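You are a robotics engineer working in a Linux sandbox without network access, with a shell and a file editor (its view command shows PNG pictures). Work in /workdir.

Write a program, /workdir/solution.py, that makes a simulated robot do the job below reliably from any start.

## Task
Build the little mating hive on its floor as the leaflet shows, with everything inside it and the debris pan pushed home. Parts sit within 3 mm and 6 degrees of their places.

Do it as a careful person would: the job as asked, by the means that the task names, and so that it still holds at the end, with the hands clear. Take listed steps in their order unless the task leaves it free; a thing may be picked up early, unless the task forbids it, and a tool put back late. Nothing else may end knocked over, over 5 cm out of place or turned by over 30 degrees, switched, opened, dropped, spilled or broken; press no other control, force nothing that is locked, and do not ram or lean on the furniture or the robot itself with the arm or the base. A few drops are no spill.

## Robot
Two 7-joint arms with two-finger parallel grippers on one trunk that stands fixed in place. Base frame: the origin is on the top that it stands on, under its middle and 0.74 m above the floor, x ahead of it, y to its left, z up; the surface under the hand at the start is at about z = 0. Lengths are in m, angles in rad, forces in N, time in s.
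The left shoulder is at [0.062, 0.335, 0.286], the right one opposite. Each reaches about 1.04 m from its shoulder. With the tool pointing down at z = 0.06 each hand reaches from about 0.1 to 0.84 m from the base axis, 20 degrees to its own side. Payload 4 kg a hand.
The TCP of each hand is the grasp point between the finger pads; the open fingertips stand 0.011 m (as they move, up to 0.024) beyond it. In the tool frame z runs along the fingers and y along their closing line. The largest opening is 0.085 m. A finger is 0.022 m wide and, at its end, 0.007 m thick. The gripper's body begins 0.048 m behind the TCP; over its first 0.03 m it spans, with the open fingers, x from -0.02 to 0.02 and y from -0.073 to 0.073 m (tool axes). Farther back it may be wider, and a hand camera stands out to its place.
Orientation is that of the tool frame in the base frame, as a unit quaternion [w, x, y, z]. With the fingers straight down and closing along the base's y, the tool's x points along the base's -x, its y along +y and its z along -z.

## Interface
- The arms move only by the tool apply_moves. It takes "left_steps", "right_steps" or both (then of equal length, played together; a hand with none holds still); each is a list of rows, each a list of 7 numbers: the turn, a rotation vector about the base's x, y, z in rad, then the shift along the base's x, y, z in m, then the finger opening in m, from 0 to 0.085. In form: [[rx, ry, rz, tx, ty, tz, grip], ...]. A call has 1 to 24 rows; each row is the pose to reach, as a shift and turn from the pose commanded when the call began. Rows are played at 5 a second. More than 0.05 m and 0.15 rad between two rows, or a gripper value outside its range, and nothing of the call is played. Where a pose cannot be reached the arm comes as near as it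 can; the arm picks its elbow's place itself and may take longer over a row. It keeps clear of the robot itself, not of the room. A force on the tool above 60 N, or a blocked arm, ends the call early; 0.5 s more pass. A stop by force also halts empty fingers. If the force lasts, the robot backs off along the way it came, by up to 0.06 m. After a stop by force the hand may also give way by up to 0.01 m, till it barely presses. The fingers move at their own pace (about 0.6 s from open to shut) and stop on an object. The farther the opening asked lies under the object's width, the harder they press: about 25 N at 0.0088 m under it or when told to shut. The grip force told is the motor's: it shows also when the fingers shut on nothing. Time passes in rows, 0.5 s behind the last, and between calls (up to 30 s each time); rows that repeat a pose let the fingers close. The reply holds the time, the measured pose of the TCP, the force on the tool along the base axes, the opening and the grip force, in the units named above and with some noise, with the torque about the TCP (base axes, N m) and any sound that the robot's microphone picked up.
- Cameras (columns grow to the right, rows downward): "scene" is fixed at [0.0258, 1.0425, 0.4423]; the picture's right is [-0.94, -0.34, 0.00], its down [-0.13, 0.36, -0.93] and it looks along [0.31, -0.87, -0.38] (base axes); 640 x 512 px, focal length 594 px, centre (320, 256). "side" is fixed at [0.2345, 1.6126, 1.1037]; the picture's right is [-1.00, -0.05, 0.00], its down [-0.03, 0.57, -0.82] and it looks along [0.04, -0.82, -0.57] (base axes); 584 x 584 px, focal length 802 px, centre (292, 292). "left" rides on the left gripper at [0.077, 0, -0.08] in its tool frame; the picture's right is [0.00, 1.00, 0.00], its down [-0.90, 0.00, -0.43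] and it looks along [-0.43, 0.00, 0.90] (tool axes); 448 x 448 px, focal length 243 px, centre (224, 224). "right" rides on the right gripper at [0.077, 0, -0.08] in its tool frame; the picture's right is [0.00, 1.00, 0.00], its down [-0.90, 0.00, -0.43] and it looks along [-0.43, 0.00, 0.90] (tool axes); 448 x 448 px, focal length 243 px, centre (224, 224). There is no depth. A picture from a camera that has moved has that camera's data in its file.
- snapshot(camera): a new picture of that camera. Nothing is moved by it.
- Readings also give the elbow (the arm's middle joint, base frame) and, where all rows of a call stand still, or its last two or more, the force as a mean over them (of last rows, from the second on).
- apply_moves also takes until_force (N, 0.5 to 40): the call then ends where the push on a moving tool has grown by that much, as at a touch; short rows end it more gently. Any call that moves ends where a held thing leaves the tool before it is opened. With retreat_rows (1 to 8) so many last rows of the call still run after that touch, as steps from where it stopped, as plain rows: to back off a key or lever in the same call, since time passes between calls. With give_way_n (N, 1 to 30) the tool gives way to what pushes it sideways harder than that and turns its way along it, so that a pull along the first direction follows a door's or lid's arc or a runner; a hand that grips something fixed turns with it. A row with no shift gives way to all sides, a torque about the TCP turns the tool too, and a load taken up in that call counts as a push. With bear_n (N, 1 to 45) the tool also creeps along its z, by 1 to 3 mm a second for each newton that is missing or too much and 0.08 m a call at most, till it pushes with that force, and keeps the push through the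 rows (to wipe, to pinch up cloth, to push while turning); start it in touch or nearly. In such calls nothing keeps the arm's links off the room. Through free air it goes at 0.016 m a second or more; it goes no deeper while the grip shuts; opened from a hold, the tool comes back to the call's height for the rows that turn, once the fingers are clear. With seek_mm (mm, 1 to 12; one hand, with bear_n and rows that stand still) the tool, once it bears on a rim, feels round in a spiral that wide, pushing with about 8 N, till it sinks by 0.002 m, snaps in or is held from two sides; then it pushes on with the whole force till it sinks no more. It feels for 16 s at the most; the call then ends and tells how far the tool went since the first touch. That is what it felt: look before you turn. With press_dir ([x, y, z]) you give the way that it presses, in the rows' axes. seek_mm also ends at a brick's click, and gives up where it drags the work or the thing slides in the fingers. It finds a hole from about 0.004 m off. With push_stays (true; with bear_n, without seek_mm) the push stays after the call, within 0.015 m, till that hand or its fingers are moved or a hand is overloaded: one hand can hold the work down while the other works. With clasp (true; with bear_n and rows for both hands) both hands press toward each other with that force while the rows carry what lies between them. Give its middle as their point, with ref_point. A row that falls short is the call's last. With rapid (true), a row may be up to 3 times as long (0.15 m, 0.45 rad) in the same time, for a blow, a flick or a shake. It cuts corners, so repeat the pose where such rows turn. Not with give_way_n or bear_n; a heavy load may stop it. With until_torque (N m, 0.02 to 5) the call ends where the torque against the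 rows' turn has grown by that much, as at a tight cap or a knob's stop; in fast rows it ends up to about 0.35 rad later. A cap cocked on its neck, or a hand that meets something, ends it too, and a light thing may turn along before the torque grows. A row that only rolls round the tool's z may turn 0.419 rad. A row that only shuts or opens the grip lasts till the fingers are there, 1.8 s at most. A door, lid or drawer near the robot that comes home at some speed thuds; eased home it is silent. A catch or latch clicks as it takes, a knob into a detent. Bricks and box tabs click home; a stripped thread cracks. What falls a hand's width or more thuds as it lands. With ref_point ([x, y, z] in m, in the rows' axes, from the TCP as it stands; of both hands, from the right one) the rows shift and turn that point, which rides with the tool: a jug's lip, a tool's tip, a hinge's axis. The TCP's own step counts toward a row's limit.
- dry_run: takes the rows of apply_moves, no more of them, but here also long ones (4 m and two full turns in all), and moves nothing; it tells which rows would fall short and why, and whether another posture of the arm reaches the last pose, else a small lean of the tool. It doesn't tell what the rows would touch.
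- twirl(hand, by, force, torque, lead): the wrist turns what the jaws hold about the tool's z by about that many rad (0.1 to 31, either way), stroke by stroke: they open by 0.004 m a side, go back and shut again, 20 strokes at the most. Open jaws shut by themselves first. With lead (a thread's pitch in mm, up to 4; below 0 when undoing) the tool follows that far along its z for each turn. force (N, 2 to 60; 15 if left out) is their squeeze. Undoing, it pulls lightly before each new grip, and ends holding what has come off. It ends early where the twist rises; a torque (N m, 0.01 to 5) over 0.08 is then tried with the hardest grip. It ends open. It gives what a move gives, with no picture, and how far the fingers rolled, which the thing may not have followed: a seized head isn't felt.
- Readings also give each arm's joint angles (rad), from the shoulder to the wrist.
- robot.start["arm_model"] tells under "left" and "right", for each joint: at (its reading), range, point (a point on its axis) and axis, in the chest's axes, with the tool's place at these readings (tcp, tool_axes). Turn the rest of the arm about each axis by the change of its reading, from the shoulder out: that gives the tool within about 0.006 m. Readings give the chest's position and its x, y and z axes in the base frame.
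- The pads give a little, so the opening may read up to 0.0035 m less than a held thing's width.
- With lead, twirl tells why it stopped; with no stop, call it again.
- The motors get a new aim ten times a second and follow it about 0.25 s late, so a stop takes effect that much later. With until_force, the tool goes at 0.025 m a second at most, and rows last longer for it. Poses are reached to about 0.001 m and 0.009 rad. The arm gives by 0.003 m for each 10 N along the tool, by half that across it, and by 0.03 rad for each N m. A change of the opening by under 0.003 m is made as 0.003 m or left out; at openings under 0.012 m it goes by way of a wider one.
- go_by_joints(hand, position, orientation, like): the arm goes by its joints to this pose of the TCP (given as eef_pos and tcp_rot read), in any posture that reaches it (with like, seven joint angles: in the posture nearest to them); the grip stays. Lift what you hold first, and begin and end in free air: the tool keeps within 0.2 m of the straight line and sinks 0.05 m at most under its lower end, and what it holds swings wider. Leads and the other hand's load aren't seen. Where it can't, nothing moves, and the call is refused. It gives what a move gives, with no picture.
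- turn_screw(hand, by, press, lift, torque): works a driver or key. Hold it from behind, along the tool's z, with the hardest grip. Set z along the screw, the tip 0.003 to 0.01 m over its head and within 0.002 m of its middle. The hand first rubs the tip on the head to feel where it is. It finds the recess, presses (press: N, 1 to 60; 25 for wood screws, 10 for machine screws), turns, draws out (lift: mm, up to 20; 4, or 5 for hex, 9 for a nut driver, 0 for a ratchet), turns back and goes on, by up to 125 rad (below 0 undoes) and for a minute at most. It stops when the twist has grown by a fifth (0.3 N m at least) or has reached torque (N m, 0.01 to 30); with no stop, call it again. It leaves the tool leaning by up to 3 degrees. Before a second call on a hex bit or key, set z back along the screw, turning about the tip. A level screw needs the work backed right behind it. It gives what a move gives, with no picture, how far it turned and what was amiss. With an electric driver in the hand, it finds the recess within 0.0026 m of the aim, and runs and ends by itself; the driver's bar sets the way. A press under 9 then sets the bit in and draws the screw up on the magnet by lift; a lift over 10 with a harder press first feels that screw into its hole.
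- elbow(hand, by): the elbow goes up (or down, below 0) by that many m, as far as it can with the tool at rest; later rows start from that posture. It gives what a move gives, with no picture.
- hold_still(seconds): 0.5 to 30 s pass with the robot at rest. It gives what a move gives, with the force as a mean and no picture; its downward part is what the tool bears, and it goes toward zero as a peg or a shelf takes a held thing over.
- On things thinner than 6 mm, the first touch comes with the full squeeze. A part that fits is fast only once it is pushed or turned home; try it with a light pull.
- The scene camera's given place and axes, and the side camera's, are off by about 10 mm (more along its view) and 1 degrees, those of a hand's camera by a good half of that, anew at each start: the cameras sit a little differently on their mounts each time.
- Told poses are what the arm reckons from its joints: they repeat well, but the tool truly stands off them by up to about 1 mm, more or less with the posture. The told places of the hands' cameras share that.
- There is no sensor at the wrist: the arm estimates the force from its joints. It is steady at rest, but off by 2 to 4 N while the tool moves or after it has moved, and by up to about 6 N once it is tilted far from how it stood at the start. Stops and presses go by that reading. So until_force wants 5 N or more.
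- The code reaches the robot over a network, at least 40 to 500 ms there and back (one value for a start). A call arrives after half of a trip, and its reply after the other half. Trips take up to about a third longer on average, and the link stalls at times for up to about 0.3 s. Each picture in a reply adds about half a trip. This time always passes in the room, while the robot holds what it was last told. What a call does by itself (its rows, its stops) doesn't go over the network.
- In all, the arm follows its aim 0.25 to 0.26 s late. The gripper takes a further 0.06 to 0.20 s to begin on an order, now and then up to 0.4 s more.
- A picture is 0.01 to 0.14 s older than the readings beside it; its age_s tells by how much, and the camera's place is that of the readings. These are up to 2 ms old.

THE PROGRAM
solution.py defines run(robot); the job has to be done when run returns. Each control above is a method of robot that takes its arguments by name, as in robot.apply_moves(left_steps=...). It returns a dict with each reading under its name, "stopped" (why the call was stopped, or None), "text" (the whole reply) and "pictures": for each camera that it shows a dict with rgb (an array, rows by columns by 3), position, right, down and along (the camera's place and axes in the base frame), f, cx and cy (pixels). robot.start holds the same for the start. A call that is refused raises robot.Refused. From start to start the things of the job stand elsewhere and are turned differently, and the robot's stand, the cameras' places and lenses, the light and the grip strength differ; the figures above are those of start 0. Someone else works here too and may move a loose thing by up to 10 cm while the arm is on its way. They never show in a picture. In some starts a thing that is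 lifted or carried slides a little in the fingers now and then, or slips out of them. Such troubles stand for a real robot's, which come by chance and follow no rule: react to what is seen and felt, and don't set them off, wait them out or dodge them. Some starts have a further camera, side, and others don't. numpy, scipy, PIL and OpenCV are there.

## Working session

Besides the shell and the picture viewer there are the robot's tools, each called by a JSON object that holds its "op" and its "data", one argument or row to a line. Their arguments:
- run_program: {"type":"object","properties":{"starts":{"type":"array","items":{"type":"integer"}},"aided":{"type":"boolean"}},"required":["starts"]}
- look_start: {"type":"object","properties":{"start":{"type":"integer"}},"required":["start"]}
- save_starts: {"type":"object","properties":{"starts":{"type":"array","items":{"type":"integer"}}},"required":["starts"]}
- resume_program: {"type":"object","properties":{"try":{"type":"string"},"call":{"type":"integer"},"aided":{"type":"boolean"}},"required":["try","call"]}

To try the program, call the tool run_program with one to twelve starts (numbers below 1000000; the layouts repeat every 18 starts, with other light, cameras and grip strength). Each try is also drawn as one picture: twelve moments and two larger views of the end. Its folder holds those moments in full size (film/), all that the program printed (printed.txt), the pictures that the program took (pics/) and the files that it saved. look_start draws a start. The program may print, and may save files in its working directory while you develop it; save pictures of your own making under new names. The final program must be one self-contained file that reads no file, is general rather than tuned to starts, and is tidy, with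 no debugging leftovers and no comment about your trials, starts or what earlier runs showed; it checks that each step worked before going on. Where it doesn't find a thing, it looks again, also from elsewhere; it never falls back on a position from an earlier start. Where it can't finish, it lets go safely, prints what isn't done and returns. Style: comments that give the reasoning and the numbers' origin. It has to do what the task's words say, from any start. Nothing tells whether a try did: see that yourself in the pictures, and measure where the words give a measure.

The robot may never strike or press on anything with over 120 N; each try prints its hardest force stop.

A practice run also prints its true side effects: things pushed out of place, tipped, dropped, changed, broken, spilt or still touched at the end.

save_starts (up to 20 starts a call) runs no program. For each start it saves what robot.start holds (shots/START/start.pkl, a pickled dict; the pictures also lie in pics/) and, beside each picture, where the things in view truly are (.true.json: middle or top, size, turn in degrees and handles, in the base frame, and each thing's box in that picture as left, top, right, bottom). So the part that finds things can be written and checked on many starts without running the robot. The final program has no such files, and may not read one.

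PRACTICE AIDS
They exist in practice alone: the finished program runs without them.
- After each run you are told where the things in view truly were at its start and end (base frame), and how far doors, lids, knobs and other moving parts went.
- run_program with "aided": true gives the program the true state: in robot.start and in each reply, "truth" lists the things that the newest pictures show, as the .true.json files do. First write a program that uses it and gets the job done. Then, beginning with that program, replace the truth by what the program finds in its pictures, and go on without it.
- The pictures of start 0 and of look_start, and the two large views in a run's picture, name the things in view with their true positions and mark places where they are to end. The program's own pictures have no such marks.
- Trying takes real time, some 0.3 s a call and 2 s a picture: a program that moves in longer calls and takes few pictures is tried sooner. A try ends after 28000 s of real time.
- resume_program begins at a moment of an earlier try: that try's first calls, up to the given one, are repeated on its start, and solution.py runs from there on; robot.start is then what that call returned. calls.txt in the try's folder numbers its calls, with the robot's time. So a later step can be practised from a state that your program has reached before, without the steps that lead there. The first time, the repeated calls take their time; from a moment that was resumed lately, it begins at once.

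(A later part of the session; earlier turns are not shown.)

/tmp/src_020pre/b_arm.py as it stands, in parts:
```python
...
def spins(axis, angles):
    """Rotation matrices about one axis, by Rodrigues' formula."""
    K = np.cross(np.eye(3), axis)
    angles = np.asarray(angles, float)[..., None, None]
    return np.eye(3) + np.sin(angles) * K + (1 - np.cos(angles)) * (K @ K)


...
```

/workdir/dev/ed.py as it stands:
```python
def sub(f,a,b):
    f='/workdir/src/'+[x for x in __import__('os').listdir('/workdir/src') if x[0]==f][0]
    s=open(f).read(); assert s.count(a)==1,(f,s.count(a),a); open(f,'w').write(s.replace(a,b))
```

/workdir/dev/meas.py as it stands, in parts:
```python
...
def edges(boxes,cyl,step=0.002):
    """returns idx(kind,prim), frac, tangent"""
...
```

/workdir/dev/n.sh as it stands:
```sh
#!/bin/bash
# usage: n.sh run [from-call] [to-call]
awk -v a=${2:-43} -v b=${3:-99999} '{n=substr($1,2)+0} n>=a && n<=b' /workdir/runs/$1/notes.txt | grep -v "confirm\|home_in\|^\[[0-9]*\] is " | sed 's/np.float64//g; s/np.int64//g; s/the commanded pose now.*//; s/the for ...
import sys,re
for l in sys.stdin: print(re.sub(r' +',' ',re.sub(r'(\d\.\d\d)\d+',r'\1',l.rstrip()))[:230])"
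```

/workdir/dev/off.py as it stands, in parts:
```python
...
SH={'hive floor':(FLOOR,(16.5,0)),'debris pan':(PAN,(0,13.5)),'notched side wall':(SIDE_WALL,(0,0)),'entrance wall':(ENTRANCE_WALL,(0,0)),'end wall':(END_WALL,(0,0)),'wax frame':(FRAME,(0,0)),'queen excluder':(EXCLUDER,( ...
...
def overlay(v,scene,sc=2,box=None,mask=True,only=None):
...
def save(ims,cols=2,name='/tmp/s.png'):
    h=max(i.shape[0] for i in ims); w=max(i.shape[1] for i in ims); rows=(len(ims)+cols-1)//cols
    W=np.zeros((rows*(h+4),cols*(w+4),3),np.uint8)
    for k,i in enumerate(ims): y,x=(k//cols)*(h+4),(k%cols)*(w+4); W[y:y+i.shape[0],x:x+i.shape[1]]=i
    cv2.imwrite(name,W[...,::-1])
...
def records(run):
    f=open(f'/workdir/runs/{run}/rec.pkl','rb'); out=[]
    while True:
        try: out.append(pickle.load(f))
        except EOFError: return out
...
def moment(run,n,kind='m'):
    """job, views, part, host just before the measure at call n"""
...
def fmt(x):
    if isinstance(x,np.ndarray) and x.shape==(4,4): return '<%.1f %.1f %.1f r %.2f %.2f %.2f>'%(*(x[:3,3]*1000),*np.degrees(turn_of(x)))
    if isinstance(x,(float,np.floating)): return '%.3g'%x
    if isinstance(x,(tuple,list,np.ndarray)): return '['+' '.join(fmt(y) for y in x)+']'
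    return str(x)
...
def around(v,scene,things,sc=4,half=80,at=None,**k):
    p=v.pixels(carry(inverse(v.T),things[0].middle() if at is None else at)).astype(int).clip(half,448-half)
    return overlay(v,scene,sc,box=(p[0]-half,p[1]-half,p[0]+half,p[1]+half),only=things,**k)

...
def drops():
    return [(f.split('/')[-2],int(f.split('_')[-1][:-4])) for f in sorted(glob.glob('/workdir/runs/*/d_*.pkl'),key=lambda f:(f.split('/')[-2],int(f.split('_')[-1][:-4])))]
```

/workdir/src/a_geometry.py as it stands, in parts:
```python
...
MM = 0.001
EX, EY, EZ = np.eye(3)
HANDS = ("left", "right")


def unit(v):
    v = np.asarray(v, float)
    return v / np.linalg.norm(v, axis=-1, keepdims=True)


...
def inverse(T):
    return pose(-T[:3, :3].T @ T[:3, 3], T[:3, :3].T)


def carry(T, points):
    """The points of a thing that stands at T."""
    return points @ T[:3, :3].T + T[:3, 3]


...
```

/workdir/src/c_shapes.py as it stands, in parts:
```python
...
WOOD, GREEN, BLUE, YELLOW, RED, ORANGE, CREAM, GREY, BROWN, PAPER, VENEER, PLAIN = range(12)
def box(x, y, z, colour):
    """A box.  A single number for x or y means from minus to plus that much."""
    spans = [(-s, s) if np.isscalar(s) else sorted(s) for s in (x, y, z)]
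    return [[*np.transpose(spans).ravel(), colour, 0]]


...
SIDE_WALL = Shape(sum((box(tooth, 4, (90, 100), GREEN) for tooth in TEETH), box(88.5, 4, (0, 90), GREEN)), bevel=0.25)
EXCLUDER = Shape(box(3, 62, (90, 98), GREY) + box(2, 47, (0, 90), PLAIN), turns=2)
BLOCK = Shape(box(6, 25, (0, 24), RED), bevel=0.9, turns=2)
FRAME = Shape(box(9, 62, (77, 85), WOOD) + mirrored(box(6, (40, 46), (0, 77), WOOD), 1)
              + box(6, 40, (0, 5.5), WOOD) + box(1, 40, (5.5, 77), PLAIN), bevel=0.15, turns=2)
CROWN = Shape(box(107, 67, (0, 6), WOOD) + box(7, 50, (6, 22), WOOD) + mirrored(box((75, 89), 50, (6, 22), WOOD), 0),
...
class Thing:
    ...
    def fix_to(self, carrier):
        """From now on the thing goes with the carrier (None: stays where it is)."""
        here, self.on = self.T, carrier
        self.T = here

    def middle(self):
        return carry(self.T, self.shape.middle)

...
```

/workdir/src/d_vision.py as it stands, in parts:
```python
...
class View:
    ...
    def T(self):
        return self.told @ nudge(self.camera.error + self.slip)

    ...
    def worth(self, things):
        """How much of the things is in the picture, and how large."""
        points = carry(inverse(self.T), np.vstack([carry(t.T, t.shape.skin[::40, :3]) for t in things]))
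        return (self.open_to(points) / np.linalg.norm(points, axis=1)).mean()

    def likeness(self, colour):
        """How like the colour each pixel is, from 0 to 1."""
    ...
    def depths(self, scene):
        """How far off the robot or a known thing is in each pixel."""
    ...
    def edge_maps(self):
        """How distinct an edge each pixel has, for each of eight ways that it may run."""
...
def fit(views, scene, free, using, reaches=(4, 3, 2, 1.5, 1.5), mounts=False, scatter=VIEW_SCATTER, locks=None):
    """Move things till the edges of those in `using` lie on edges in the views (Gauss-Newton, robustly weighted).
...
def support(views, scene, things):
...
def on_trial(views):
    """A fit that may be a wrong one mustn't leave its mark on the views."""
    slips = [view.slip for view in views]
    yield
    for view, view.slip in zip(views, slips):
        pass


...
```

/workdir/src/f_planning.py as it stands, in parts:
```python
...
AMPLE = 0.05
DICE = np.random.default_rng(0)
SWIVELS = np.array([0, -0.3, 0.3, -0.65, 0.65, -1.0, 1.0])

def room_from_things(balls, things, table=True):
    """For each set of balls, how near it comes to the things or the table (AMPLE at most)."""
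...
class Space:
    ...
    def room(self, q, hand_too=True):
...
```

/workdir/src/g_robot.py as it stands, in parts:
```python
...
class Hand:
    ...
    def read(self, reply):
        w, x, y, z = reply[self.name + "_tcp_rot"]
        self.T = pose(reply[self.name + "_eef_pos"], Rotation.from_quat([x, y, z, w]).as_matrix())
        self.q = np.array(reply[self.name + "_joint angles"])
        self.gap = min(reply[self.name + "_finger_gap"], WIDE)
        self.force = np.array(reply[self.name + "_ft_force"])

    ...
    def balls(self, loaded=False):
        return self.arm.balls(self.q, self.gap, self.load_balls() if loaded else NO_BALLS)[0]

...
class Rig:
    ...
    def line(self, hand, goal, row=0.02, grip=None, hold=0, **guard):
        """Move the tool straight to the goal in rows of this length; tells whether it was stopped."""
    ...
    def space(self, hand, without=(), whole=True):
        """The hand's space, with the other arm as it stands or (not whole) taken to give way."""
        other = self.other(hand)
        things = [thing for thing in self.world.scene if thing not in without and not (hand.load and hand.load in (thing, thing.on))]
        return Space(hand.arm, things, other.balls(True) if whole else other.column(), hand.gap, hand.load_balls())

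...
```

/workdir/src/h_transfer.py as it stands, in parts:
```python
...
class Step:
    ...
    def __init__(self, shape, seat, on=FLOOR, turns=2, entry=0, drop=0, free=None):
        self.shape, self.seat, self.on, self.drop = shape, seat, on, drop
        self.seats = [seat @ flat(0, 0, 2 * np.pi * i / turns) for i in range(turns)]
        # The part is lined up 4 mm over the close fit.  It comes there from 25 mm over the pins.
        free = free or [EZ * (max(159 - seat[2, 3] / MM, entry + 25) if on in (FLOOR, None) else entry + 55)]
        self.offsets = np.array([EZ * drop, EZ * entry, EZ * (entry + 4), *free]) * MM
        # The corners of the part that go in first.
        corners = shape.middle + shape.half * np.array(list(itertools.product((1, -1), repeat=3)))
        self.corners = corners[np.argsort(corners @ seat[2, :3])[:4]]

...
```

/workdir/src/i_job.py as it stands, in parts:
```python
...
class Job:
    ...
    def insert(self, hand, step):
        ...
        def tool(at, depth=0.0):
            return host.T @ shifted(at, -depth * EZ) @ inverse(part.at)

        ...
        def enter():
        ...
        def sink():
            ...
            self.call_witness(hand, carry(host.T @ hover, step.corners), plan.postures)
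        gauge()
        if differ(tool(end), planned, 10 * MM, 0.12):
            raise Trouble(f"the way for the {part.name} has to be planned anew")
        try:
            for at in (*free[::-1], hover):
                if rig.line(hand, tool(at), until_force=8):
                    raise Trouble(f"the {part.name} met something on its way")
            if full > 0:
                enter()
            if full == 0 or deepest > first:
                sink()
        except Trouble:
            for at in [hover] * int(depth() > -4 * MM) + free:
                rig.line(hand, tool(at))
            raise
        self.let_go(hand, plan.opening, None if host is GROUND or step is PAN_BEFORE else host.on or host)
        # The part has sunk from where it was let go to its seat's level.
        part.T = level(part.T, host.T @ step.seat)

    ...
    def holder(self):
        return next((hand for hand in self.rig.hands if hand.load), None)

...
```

View /tmp/s.png

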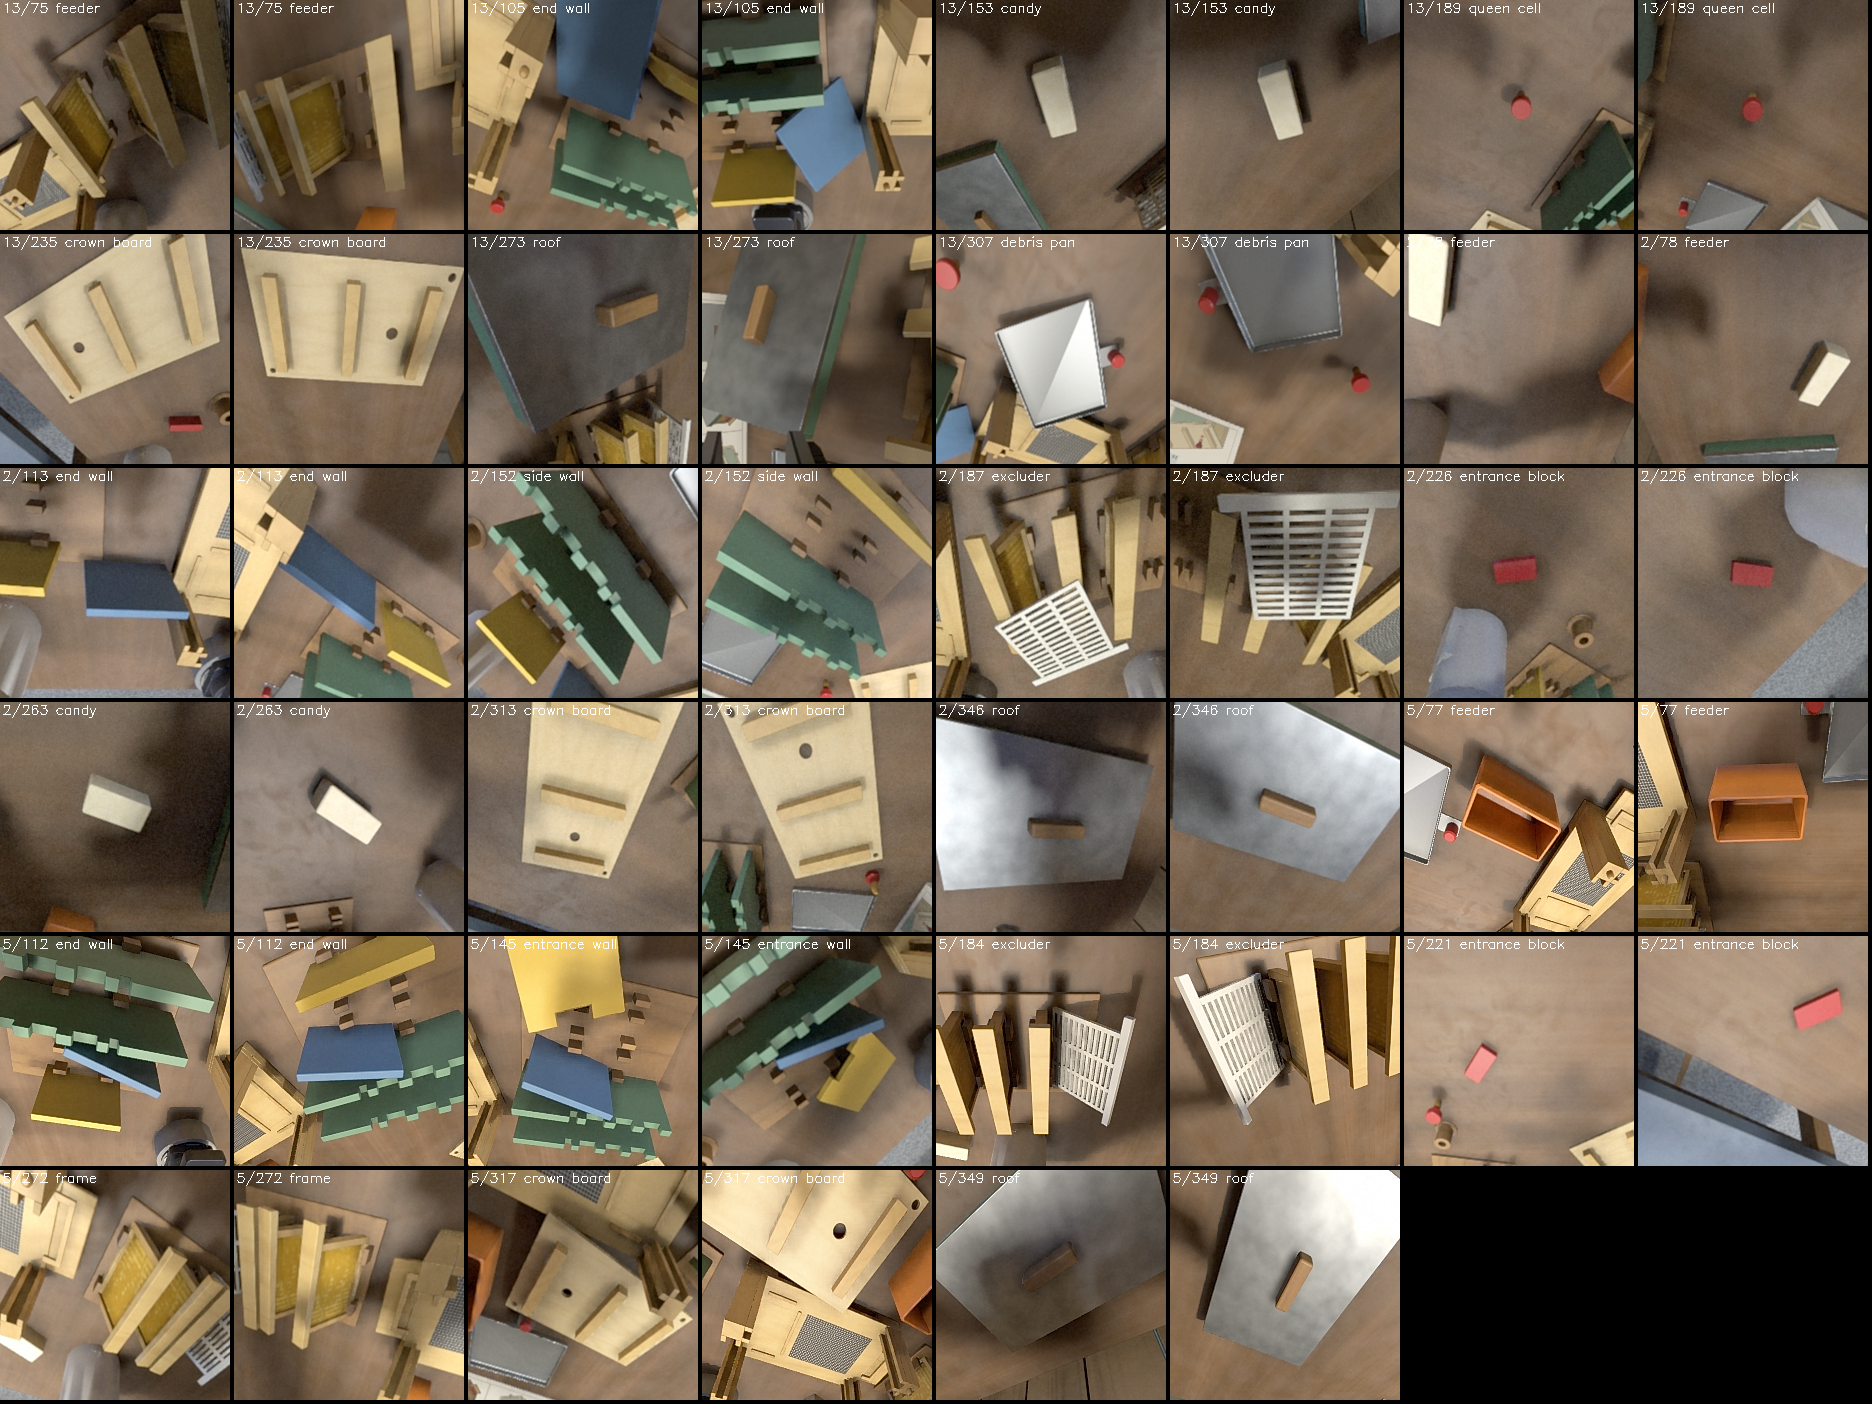

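```bash
cd /workdir; dev/n.sh 021_start11 539 610 | cut -c1-200 | head -32; echo; dev/n.sh 021_start6 101 141 | cut -c1-210 | tail -9; echo; dev/n.sh 021_start11 365 391 | cut -c1-200
```

```text
[539] measure excluder <23.9 0.0 26.4 yaw -0.08 tilt 0.17> in hand [-0.09 0.33 0.35] base [0.05 0.48 0.01] [ 0.80 0.80 0.79 712. ] [ 0.70 0.70 0.85 9990. ] [(0.9), (0.69)]
[539] CHECK excluder 0.35 0.19 [ 0.80 0.80 0.79 712. ]
[539] CHECKPOINT after excluder cpu 220 wall 1657
[539] TAKE entrance block left lean 48 [ 0. 31.08 31.38] [-1. -0. -0.] open 57 cost 9.81
[550] gap 11.9 of 12
[554] measure entrance block <1047.9 285.0 49.9 yaw 76.49 tilt 0.94> in hand [ 0.65 0.15 -0.13] base [0. 0. 0.] [ 0.82 0.82 0.99 80. ] [0. 0. 0. 0.] [(0.83)]
[554] lifted 1.32 0.84
[560] measure entrance block <499.5 -0.2 159.5 yaw -44.83 tilt 0.91> in hand [ 0.66 -0.00 0.18] base [0. 0. 0.] [ 0.78 0.78 0.99 82. ] [0. 0. 0. 0.] [(0.78)]
[563] seated -2.03 <500.2 -0.2 1.9 yaw -44.85 tilt 0.20> [-0.8 0.2 4.3]
[565] measure entrance block <500.5 -0.1 2.5 yaw -45.07 tilt 0.77> in hand [ 0.18 -0.05 -0.59 ] base [0. 0. 0.] [ 0.78 0.78 0.99 84. ] [0. 0. 0. 0.] [(0.79)]
[567] stopped apply_moves stopped in row 8 (left hand): force;
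[567] seated -3 <500.3 -0.2 2.9 yaw -44.97 tilt 0.22> [-1. -1.3 -0.8]
[569] measure entrance block <500.8 0.2 3.1 yaw -44.97 tilt 1.74> in hand [-0.30 -0.04 -0.61] base [0. 0. 0.] [ 0.78 0.78 0.99 90. ] [0. 0. 0. 0.] [(0.79)]
[571] stopped apply_moves stopped in row 8 (left hand): force;
[571] seated -3.48 <500.4 0.5 3.5 yaw -45.04 tilt 0.04> [ 0.1 0.7 -1.5]
[573] measure entrance block <500.9 0.7 4.5 yaw -44.97 tilt 1.29> in hand [ 0.50 -0.09 -1.07] base [0. 0. 0.] [ 0.76 0.76 0.99 90. ] [0. 0. 0. 0.] [(0.77)]
[575] TROUBLE the entrance block sticks
[578] measure entrance block <500.1 25.3 159.8 yaw -44.98 tilt 0.77> in hand [ 0.32 0.16 -0.69] base [0. 0. 0.] [ 0.66 0.66 0.99 92. ] [0. 0. 0. 0.] [(0.66)]
[581] stopped apply_moves stopped in row 5 (left hand): force;
[581] seated -6.61 <500.2 24.8 6.4 yaw -45.23 tilt 0.37> [-0.2 0.3 0.1]
[583] measure entrance block <500.6 24.9 6.8 yaw -45.12 tilt 0.62> in hand [ 0.11 0.01 -0.48] base [0. 0. 0.] [ 0.74 0.74 0.98 90. ] [0. 0. 0. 0.] [(0.75)]
[586] stopped apply_moves stopped in row 6 (left hand): force;
[586] seated -6.84 <500.5 25.0 6.8 yaw -44.91 tilt 0.20> [-0.7 -0.7 -0.5]
[588] measure entrance block <500.8 25.1 7.0 yaw -44.95 tilt 0.38> in hand [ 0.06 -0.00 -0.28 ] base [0. 0. 0.] [ 0.69 0.69 0.98 92. ] [0. 0. 0. 0.] [(0.69)]
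[591] stopped apply_moves stopped in row 6 (left hand): force;
[591] seated -6.99 <499.5 25.2 7.0 yaw -45.07 tilt 0.02> [ 1.2 -0.3 -1.5]
[593] measure entrance block <499.7 25.1 7.3 yaw -45.01 tilt 0.44> in hand [ 0.21 -0.08 -0.23] base [0. 0. 0.] [ 0.75 0.75 0.96 88. ] [0. 0. 0. 0.] [(0.75)]
[595] TROUBLE the entrance block sticks
[598] measure entrance block <499.7 25.5 158.9 yaw -44.93 tilt 0.11> in hand [ 0.06 0.15 -0.16] base [0. 0. 0.] [ 0.67 0.67 0.96 90. ] [0. 0. 0. 0.] [(0.68)]
[600] stopped apply_moves stopped in row 8 (left hand): force;
[601] TROUBLE the entrance block met something on its way
[604] measure entrance block <499.9 25.0 158.5 yaw -44.92 tilt 0.21> in hand [-0.08 -0.09 0.07] base [0. 0. 0.] [ 0.67 0.67 0.97 88. ] [0. 0. 0. 0.] [(0.68)]

[114] witness [-67.83 44.78 304.07]
[118] measure debris pan <1.4 -130.2 -0.4 yaw 0.06 tilt 0.11> in hand [-0.77 0.20 -0.09] base [0.83 0.97 0.05] [ 0.72 0.72 0.94 1866. ] [ 0.73 0.73 0.92 5362. ] [(0.71), (0.78)]
[118] pan gripped <1.4 -130.3 -0.6 yaw 0.06 tilt 0.24>
[126] lined up <-0.0 -125.4 5.0 yaw 0.06 tilt 0.26>
[131] measure debris pan <0.8 -111.2 1.8 yaw -0.51 tilt 1.52> in hand [ 0.08 -0.29 4.30] base [ 0.26 0.43 -0.02] [ 0.74 0.74 0.96 1408. ] [ 0.73 0.73 0.92 5532. ] [(0.74), (0.74)]
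[134] PUSH right [ 0. -96. 30.94] 3.01e-06
[140] measure debris pan <-5.2 -110.9 2.1 yaw -0.85 tilt 3.01> in hand [ 1.17 -0.63 2.13 ] base [-4.58 -0.37 -0.15 ] [ 0.75 0.75 0.85 1190. ] [ 0.64 0.64 0.87 2158. ] [(0.78), (0.54)]
[140] TROUBLE the debris pan isn't where it was let go
[140] TAKE debris pan right lean 0 [ 0. -73. 37.92] [-0. -1. -0.] open 40 cost 0.04

[368] measure side wall <0.0 58.5 129.9 yaw -0.16 tilt 0.26> in hand [ 0.06 0.00 -0.06] base [ 0.08 0.16 -0.00 ] [ 0.73 0.73 0.80 958. ] [ 0.76 0.76 0.90 6708. ] [(0.73), (0.73)]
[370] lined up 0 <0.0 58.1 129.9 yaw 0.11 tilt 0.03>
[375] measure side wall <-0.0 57.4 119.9 yaw 0.19 tilt 0.28> in hand [ 0.08 -0.11 0.25] base [ 0.06 -0.01 0.00] [ 0.70 0.70 0.78 1000. ] [ 0.76 0.76 0.90 6348. ] [(0.67), (0.72)]
[375] entered False 5.98 [-1.9 -0.7 -1.2]
[377] seated 99.8 <0.4 57.6 26.1 yaw 0.18 tilt 0.12> [0.4 2.4 1.9]
[384] measure side wall <0.5 61.9 25.8 yaw 0.28 tilt 2.28> in hand [ 0.09 4.28 -0.18] base [0.40 0.07 0.01] [ 0.72 0.72 0.68 1290. ] [ 0.74 0.74 0.91 7586. ] [(0.74), (0.71)]
[384] CHECK side wall 3.93 2.29 [ 0.72 0.72 0.68 1290. ]
[384] TROUBLE the side wall sits 3.9 mm and 2 degrees off its place
[391] measure side wall <1.4 61.7 25.2 yaw 0.16 tilt 2.37> in hand [ 0.97 -0.24 -0.57] base [0.92 1.01 0.17] [ 0.64 0.64 0.79 980. ] [ 0.73 0.73 0.93 5264. ] [(0.58), (0.67)]
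[391] CHECK side wall 4 2.37 [ 0.64 0.64 0.79 980. ]
[391] TAKE side wall left lean 0 [ 0. 0. 94.99] [-0. -1. -0.] open 32 cost 0.01
```

```bash
cd /workdir; cat > /tmp/a.py <<'E'
exec(open('/workdir/dev/off.py').read())
ims=[]
for n in (560,583,604):
    job,V,part,host=moment('021_start11',n); ims.append(overlay(V[0],job.world.scene,1,only=[part]))
    h=job.holder(); print(fmt(h.T),h.q,h.gap)
job,V,part,host=moment('021_start11',583); h=job.holder()
b=h.balls(); print('lowest',np.sort(b[(h.arm.carriers==0).sum():,2]-b[(h.arm.carriers==0).sum():,3])[:5]); sp=job.rig.space(h)
for t in sp.things:
    r=room_from_things(b[None,(h.arm.carriers==0).sum():],[t],False)
    if r<.04: print(t.name,r,fmt(t.T))
print([t.name for t in job.world.things if t not in job.world.scene])
save(ims,3)
R=records('021_start11')
for n in range(578,602):
    if R[n][0]=='apply_moves': r=R[n][2]; print(n,len(R[n][1]['left_steps']),R[n][1].get('until_force'),r['left_eef_pos'],r['left_ft_force'],(r['stopped'] or '')[:22])
E
python3 /tmp/a.py
```

```text
<522.8 23.0 189.7 r 51.00 -122.76 23.24> [ 0.199  1.    -0.052  0.967 -0.661  1.676  2.22 ] 0.0119
<523.8 47.9 31.7 r 49.12 -118.97 24.77> [ 0.138  1.271 -0.065  0.97  -0.656  1.546  2.426] 0.0119
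<523.1 48.2 182.2 r 48.91 -117.89 25.24> [ 0.14   1.051 -0.047  0.96  -0.703  1.742  2.283] 0.0119
lowest [0.0087 0.0087 0.013  0.013  0.013 ]
wall rack [0.0262] <712.8 173.3 -0.4 r 0.23 0.53 155.24>
['table']
579 1 8 [0.5231, 0.0479, 0.1843] [1.3, -1.6, -1.2] 
580 8 8 [0.5235, 0.0479, 0.0317] [-1.1, -0.1, 3.9] 
581 6 7 [0.5237, 0.048, 0.0317] [-0.2, 0.3, 0.1] stopped in row 5 (left
584 2 None [0.5231, 0.0485, 0.0346] [-0.9, -0.6, -1.0] 
585 1 10 [0.5236, 0.0483, 0.0314] [-1.9, 0.5, 4.1] 
586 6 7 [0.5238, 0.0482, 0.0314] [-0.7, -0.7, -0.5] stopped in row 6 (left
589 2 None [0.5223, 0.0483, 0.0341] [-0.1, -0.8, -2.3] 
590 1 10 [0.5227, 0.0484, 0.0313] [-0.2, 0.7, 3.4] 
591 6 7 [0.5228, 0.0483, 0.0312] [1.2, -0.3, -1.5] stopped in row 6 (left
594 2 None [0.523, 0.0484, 0.0345] [1.2, -0.1, -1.9] 
595 8 None [0.523, 0.0486, 0.1827] [0.6, 0.1, -1.5] 
599 1 8 [0.5236, 0.0479, 0.1825] [0.4, 0.7, -1.0] 
600 8 8 [0.5234, 0.0482, 0.0312] [0.3, -0.5, -0.1] stopped in row 8 (left
601 8 None [0.5227, 0.0484, 0.1824] [0.5, -0.8, -0.7] 
```

View /tmp/s.png

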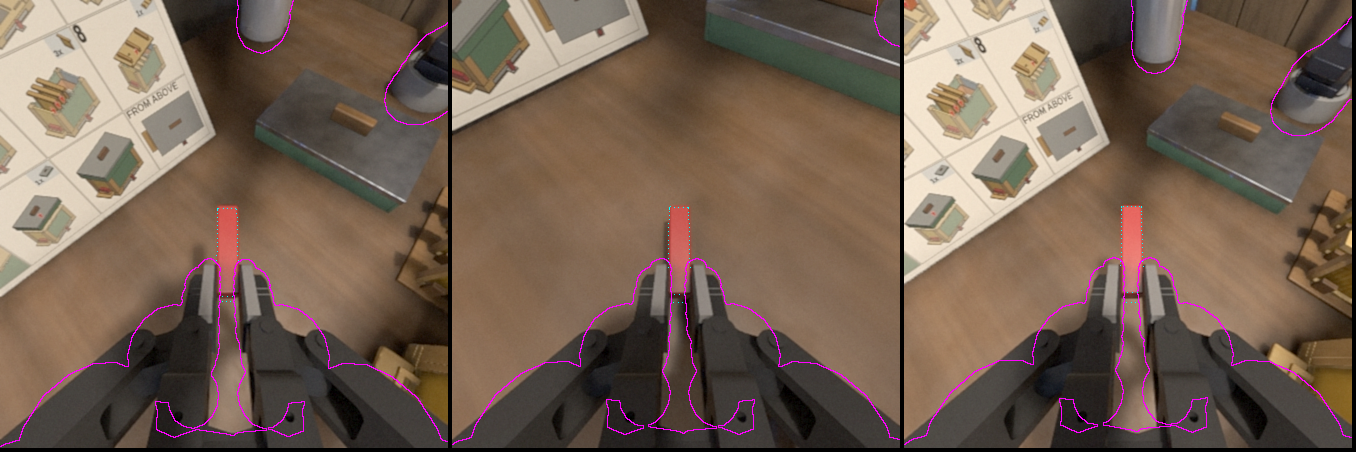

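```bash
cd /workdir; cp -r src /tmp/src_021; python3 - <<'E'
exec(open('/workdir/dev/ed.py').read())
sub('h','''        # The part is lined up 4 mm over the close fit.  It comes there from 25 mm over the pins.''','''        # The part is lined up 4 mm over a close fit, or 12 mm over the table.  It comes there from 25 mm over the pins.''')
sub('h','EZ * (entry + 4), *free','EZ * (entry + 4 if entry else 12), *free')
sub('i','''            if full > 0:
                enter()
            if full == 0 or deepest > first:
                sink()
''','''            if step.entry == 0:
                # One camera tells heights poorly, but the table is felt.
                rig.line(hand, tool(end, 8 * MM), 1.5 * MM, until_force=6)
            else:
                enter()
                if deepest > first:
                    sink()
''')
sub('h','self.shape, self.seat, self.on, self.drop = shape, seat, on, drop','self.shape, self.seat, self.on, self.entry, self.drop = shape, seat, on, entry, drop')
sub('c','box(2, 47, (0, 90), PLAIN)','box(2, 47, (0, 90), GREY)')
sub('c','box(1, 40, (5.5, 77), PLAIN)','box(1, 40, (5.5, 77), YELLOW)')
E
cat > src/d_w_hunt.py <<'E'


# ----------------------------------------------------------------------------
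# Hunting for a part that has fallen.  It may lie or lean any way, so poses are
# drawn at random where the pictures show its colour, and the best are bred on.
# ----------------------------------------------------------------------------
QUARTER_TURNS = Rotation.create_group("O").as_matrix().round()


def poses_of(rotations, places):
    out = np.tile(np.eye(4), (*rotations.shape[:-2], 1, 1))
    out[..., :3, :3], out[..., :3, 3] = rotations, places
    return out


class Hunt:
    """Scores many poses of one shape against some views at once."""

    def __init__(self, views, scene, shape):
        self.views, self.shape = views, shape
        skin = shape.skin[shape.skin[:, 6] != PLAIN]
        self.skin = np.float32(DICE.permutation(skin)[:160])
        self.edges = np.float32(DICE.permutation(shape.edges[shape.edges[:, 6:9].any(1)])[:160])
        self.colours, self.kinds = np.unique(self.skin[:, 6].astype(int), return_inverse=True)
        self.corners = shape.balls[:16, :3]
        self.depths = [view.depths(scene) for view in views]
        # A pixel speaks for the part if it has its colour and against it if not, unless a
        # known thing of that colour stands there.  Blurred, it draws poses from farther off.
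        self.votes = []
        for view in views:
            votes = [(view.likeness(colour) - 0.4) * (view.depths([t for t in scene if colour in t.shape.colours]) == 9) for colour in self.colours]
            self.votes.append([np.array([cv2.GaussianBlur(np.float32(vote), (0, 0), blur) for vote in votes]) for blur in (3, 0.5)])

    def pictured(self, i, points):
        """Row and column of points (camera axes) in a view, and whether they show there."""
        view = self.views[i]
        pixels = view.pixels(points)
        column, row = np.moveaxis(pixels.clip(0, 2 * view.centre) + 0.5, -1, 0).astype(int)
        inside = (abs(pixels[..., 0] - view.centre[0]) < view.centre[0]) & (abs(pixels[..., 1] - view.centre[1]) < view.centre[1])
        return row, column, inside & (self.depths[i][row, column] > points[..., 2] - 3 * MM)

    def scores(self, poses, sharp=False):
        """The votes of the pixels that each pose covers; if sharp, also the edges under its edges."""
        total = np.zeros(len(poses))
        for i, view in enumerate(self.views):
            to_camera = np.float32(inverse(view.T) @ poses)
            R, origin = to_camera[:, :3, :3].swapaxes(1, 2), to_camera[:, None, :3, 3]
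            toward = np.float32(unit(-origin @ R.swapaxes(1, 2) - self.shape.middle))
            row, column, shown = self.pictured(i, self.skin[:, :3] @ R + origin)
            facing = (toward[:, 0] @ self.skin[:, 3:6].T).clip(0)
            total += 4 * (self.votes[i][sharp][self.kinds, row, column] * facing * shown).mean(1)
            if sharp:
                points = (self.edges[:, :3] + self.shape.bevel * self.edges[:, 6:9]) @ R + origin
                row, column, shown = self.pictured(i, points)
                run = view.pixels(points + self.edges[:, 3:6] @ R * MM) - view.pixels(points)
                way = (np.arctan2(run[..., 1], run[..., 0]) * 8 / np.pi).round().astype(int) % 8
                # An edge shows if one of the two faces that meet in it does.
                shown &= (toward * self.edges[:, 6:9] < 0).any(2)
                total += 0.5 * ((view.edge_maps[way, row, column] - 0.4) * shown).mean(1)
        return total / len(self.views)

    def shaken(self, poses, sizes):
        """The poses, turned about the middle and shifted so that the ends move by about these sizes."""
        shape, sizes = self.shape, np.reshape(sizes, (-1, 1))
        R = Rotation.from_rotvec(DICE.normal(0, 1, (len(poses), 3)) * sizes / shape.radius).as_matrix() @ poses[:, :3, :3]
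        places = poses[:, :3, 3] + (poses[:, :3, :3] - R) @ shape.middle + DICE.normal(0, 0.6, (len(poses), 3)) * sizes
        # Nothing sinks into the table.
        places[:, 2] = np.maximum(places[:, 2], -(R[:, 2] @ self.corners.T).min(1) - MM)
        return poses_of(R, places)

    def drawn(self, was, reach, count):
        """Poses near where the part was, and poses with a point of it on a spot of its colour."""
        spots = was[:3, 3] * [1, 1, 0] + DICE.uniform([-reach, -reach, 0], [reach, reach, 0.16], (200000, 3))
        votes = np.zeros(len(spots))
        for i, view in enumerate(self.views):
            row, column, shown = self.pictured(i, carry(inverse(view.T), spots))
            votes += self.votes[i][0][:, row, column].max(0) * shown
        spots = DICE.choice(spots[np.argsort(-votes)[:int(30000 * self.shape.radius ** 1.5) + 20]], count)
        R = spins(EZ, DICE.uniform(0, 2 * np.pi, count)) @ DICE.choice(QUARTER_TURNS, count)
        anywhere = poses_of(R, spots - (R @ DICE.choice(self.skin[:, :3], count)[..., None])[..., 0])
        poses = np.vstack([anywhere, np.tile(was, (count // 4, 1, 1))])
        return self.shaken(poses, 0.5 * self.shape.radius * DICE.uniform(0, 1, len(poses)) ** 2)

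    def distinct(self, poses, scores, count):
        """The best of the poses, leaving out those that take up the same room as a better one."""
        spans = abs(poses[:, :3, :3]) @ self.shape.half
        marks = np.c_[poses[:, :3, :3] @ self.shape.middle + poses[:, :3, 3], spans]
        chosen, left = [], np.argsort(-scores)
        while len(left) and len(chosen) < count:
            chosen.append(left[0])
            left = left[np.linalg.norm(marks[left] - marks[left[0]], axis=1) > 0.12 * self.shape.radius]
        return poses[chosen]

    def bred(self, poses, sizes, sharp):
        """Each pose is replaced by the best of 40 shaken copies, once for each size; also tells the scores."""
        for size in sizes:
            copies = self.shaken(np.repeat(poses, 40, 0), np.tile(np.linspace(0, 1.5 * size, 40), len(poses)))
            scores = self.scores(copies, sharp).reshape(-1, 40)
            poses = copies[40 * np.arange(len(poses)) + scores.argmax(1)]
        return poses, scores.max(1)

    def best(self, was, reach):
        """A few likely poses."""
        shape, poses = self.shape, self.drawn(was, reach, 8000)
        poses = self.distinct(poses, np.concatenate([self.scores(some) for some in np.array_split(poses, 8)]), 50)
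        poses = self.distinct(*self.bred(poses, np.geomspace(0.2, 0.05, 8) * shape.radius, False), 8)
        poses = self.distinct(*self.bred(poses, np.geomspace(5, 1.5, 8) * MM, True), 3)
        # Colours hardly tell apart the ways round in which the part takes up the same room.
        flips = QUARTER_TURNS[(abs(abs(QUARTER_TURNS) @ shape.half - shape.half) < 0.13 * shape.half.max()).all(1)]
        poses = (poses[:, None] @ poses_of(flips, shape.middle - flips @ shape.middle)).reshape(-1, 4, 4)
        poses, scores = self.bred(poses, np.geomspace(3, 0.7, 10) * MM, True)
        return poses[np.argsort(-scores)[:8]]
E
python3 - <<'E'
exec(open('/workdir/dev/ed.py').read())
sub('f','DICE = np.random.default_rng(0)\n','')
sub('a','HANDS = ("left", "right")\n','HANDS = ("left", "right")\nDICE = np.random.default_rng(0)\n')
E
cat > /tmp/h.py <<'E'
exec(open('/workdir/dev/off.py').read())
NAMES={v[0]:k for k,v in SH.items()}
ims=[]
for k,(run,n) in enumerate(drops()):
    if k not in eval(sys.argv[1]): continue
    job,V,part,_=moment(run,n,'d'); W=job.world; W.scene=[t for t in W.scene if t.name!='junk']; t0=time.time()
    H=Hunt(V,W.scene,part.shape); P=H.best(part.T,.25); t1=time.time()-t0; opts=[]; part.fix_to(None)
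    for part.T in P:
        with on_trial(V):
            fit(V,W.scene+[part],{part:np.repeat([.05,.003],3)},[part],(3,2.5,2,1.5,1.5,1.5)); opts.append((support(V,W.scene+[part],[part]),H.scores(part.T[None],True)[0],part.T))
    s,hs,part.T=max(opts,key=lambda o:o[1])
    tr=[t for v in V for t in v.truth if t['name']==NAMES[part.shape]]; tr=min(tr,key=lambda t:math.dist(t['centre'],part.middle())) if tr else None
    print(k,run[9:],n,part.name,'%.1f %.1f s'%(t1,time.time()-t0),fmt(np.array(s)),fmt(hs),tr and ('err %.1f'%(1000*math.dist(tr['centre'],part.middle())),'tilt',tr['tilt'],round(np.degrees(np.arccos(part.T[2,2])))),flush=True)
    for v in sorted(V,key=lambda v:-v.worth([part]))[:2]: ims.append(around(v,W.scene+[part],[part],2,60 if part.shape.radius<.05 else 110,mask=False)); ims[-1]=cv2.resize(ims[-1],(300,300),interpolation=cv2.INTER_AREA)
save(ims,6,sys.argv[2])
E
(python3 /tmp/h.py "range(12)" /tmp/s.png > /tmp/k1.txt 2>&1 & python3 /tmp/h.py "range(12,23)" /tmp/s2.png > /tmp/k2.txt 2>&1; wait); cat /tmp/k1.txt /tmp/k2.txt
```

```text
0 13 75 feeder 4.3 5.0 s [0.16 0.16 0.854 1.11e+03] 0.393 ('err 5.8', 'tilt', 90, 90)
1 13 105 end wall 3.9 4.6 s [0.811 0.811 0.976 1.42e+03] 0.982 ('err 0.4', 'tilt', 90, 90)
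2 13 153 candy 3.2 3.8 s [0.696 0.696 0.995 1.34e+03] 1.18 ('err 1.0', 'tilt', 0, 91)
3 13 189 queen cell 3.7 4.1 s [0.194 0.194 0.924 1.61e+03] 0.575 ('err 19.0', 'tilt', 0, 97)
4 13 235 crown board 2.2 2.9 s [0.797 0.797 0.92 5.34e+03] 0.939 ('err 0.8', 'tilt', 0, 0)
5 13 273 roof 2.5 3.0 s [0.132 0.132 0.839 3.19e+03] 0.439 ('err 13.5', 'tilt', 20, 16)
6 13 307 debris pan 3.2 3.9 s [0.635 0.635 0.975 4.79e+03] 0.957 ('err 3.8', 'tilt', 11, 9)
7 2 78 feeder 3.0 3.8 s [0.0741 0.0741 0.53 1.7e+03] 0.206 ('err 81.4', 'tilt', 90, 155)
8 2 113 end wall 2.4 3.0 s [0.87 0.87 0.941 1.65e+03] 0.763 ('err 2.1', 'tilt', 6, 6)
9 2 152 side wall 2.2 2.9 s [0.786 0.786 0.794 2.72e+03] 0.497 ('err 2.0', 'tilt', 0, 0)
10 2 187 excluder 2.5 3.2 s [0.736 0.736 0.909 2.52e+03] 1.05 ('err 1.5', 'tilt', 90, 90)
11 2 226 entrance block 1.5 1.7 s [0.74 0.74 0.99 784] 1.09 ('err 0.5', 'tilt', 90, 90)
12 2 263 candy 4.6 5.2 s [0.357 0.357 0.995 1.26e+03] 0.916 ('err 15.9', 'tilt', 0, 41)
13 2 313 crown board 3.6 4.5 s [0.793 0.793 0.92 4.97e+03] 0.935 ('err 0.7', 'tilt', 0, 0)
14 2 346 roof 3.9 4.6 s [0.805 0.805 0.981 3.42e+03] 0.861 ('err 2.2', 'tilt', 0, 0)
15 5 77 feeder 2.9 3.7 s [0.193 0.193 0.774 2.2e+03] 0.635 ('err 9.4', 'tilt', 0, 73)
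16 5 112 end wall 2.9 3.4 s [0.828 0.828 0.889 1.39e+03] 0.552 ('err 3.2', 'tilt', 0, 90)
17 5 145 entrance wall 3.0 3.5 s [0.838 0.838 0.984 1.73e+03] 0.943 ('err 1.3', 'tilt', 115, 115)
18 5 184 excluder 2.3 2.8 s [0.772 0.772 0.944 1.99e+03] 0.885 ('err 2.2', 'tilt', 44, 44)
19 5 221 entrance block 1.9 2.2 s [0.847 0.847 0.969 684] 1.05 ('err 0.8', 'tilt', 90, 90)
20 5 272 frame 2.5 3.2 s [0.325 0.325 0.818 2.36e+03] 0.312 ('err 13.4', 'tilt', 19, 34)
21 5 317 crown board 2.2 3.0 s [0.808 0.808 0.769 5.12e+03] 0.811 ('err 1.6', 'tilt', 9, 9)
22 5 349 roof 2.4 3.0 s [0.831 0.831 0.909 2.94e+03] 0.743 ('err 2.4', 'tilt', 0, 0)
```

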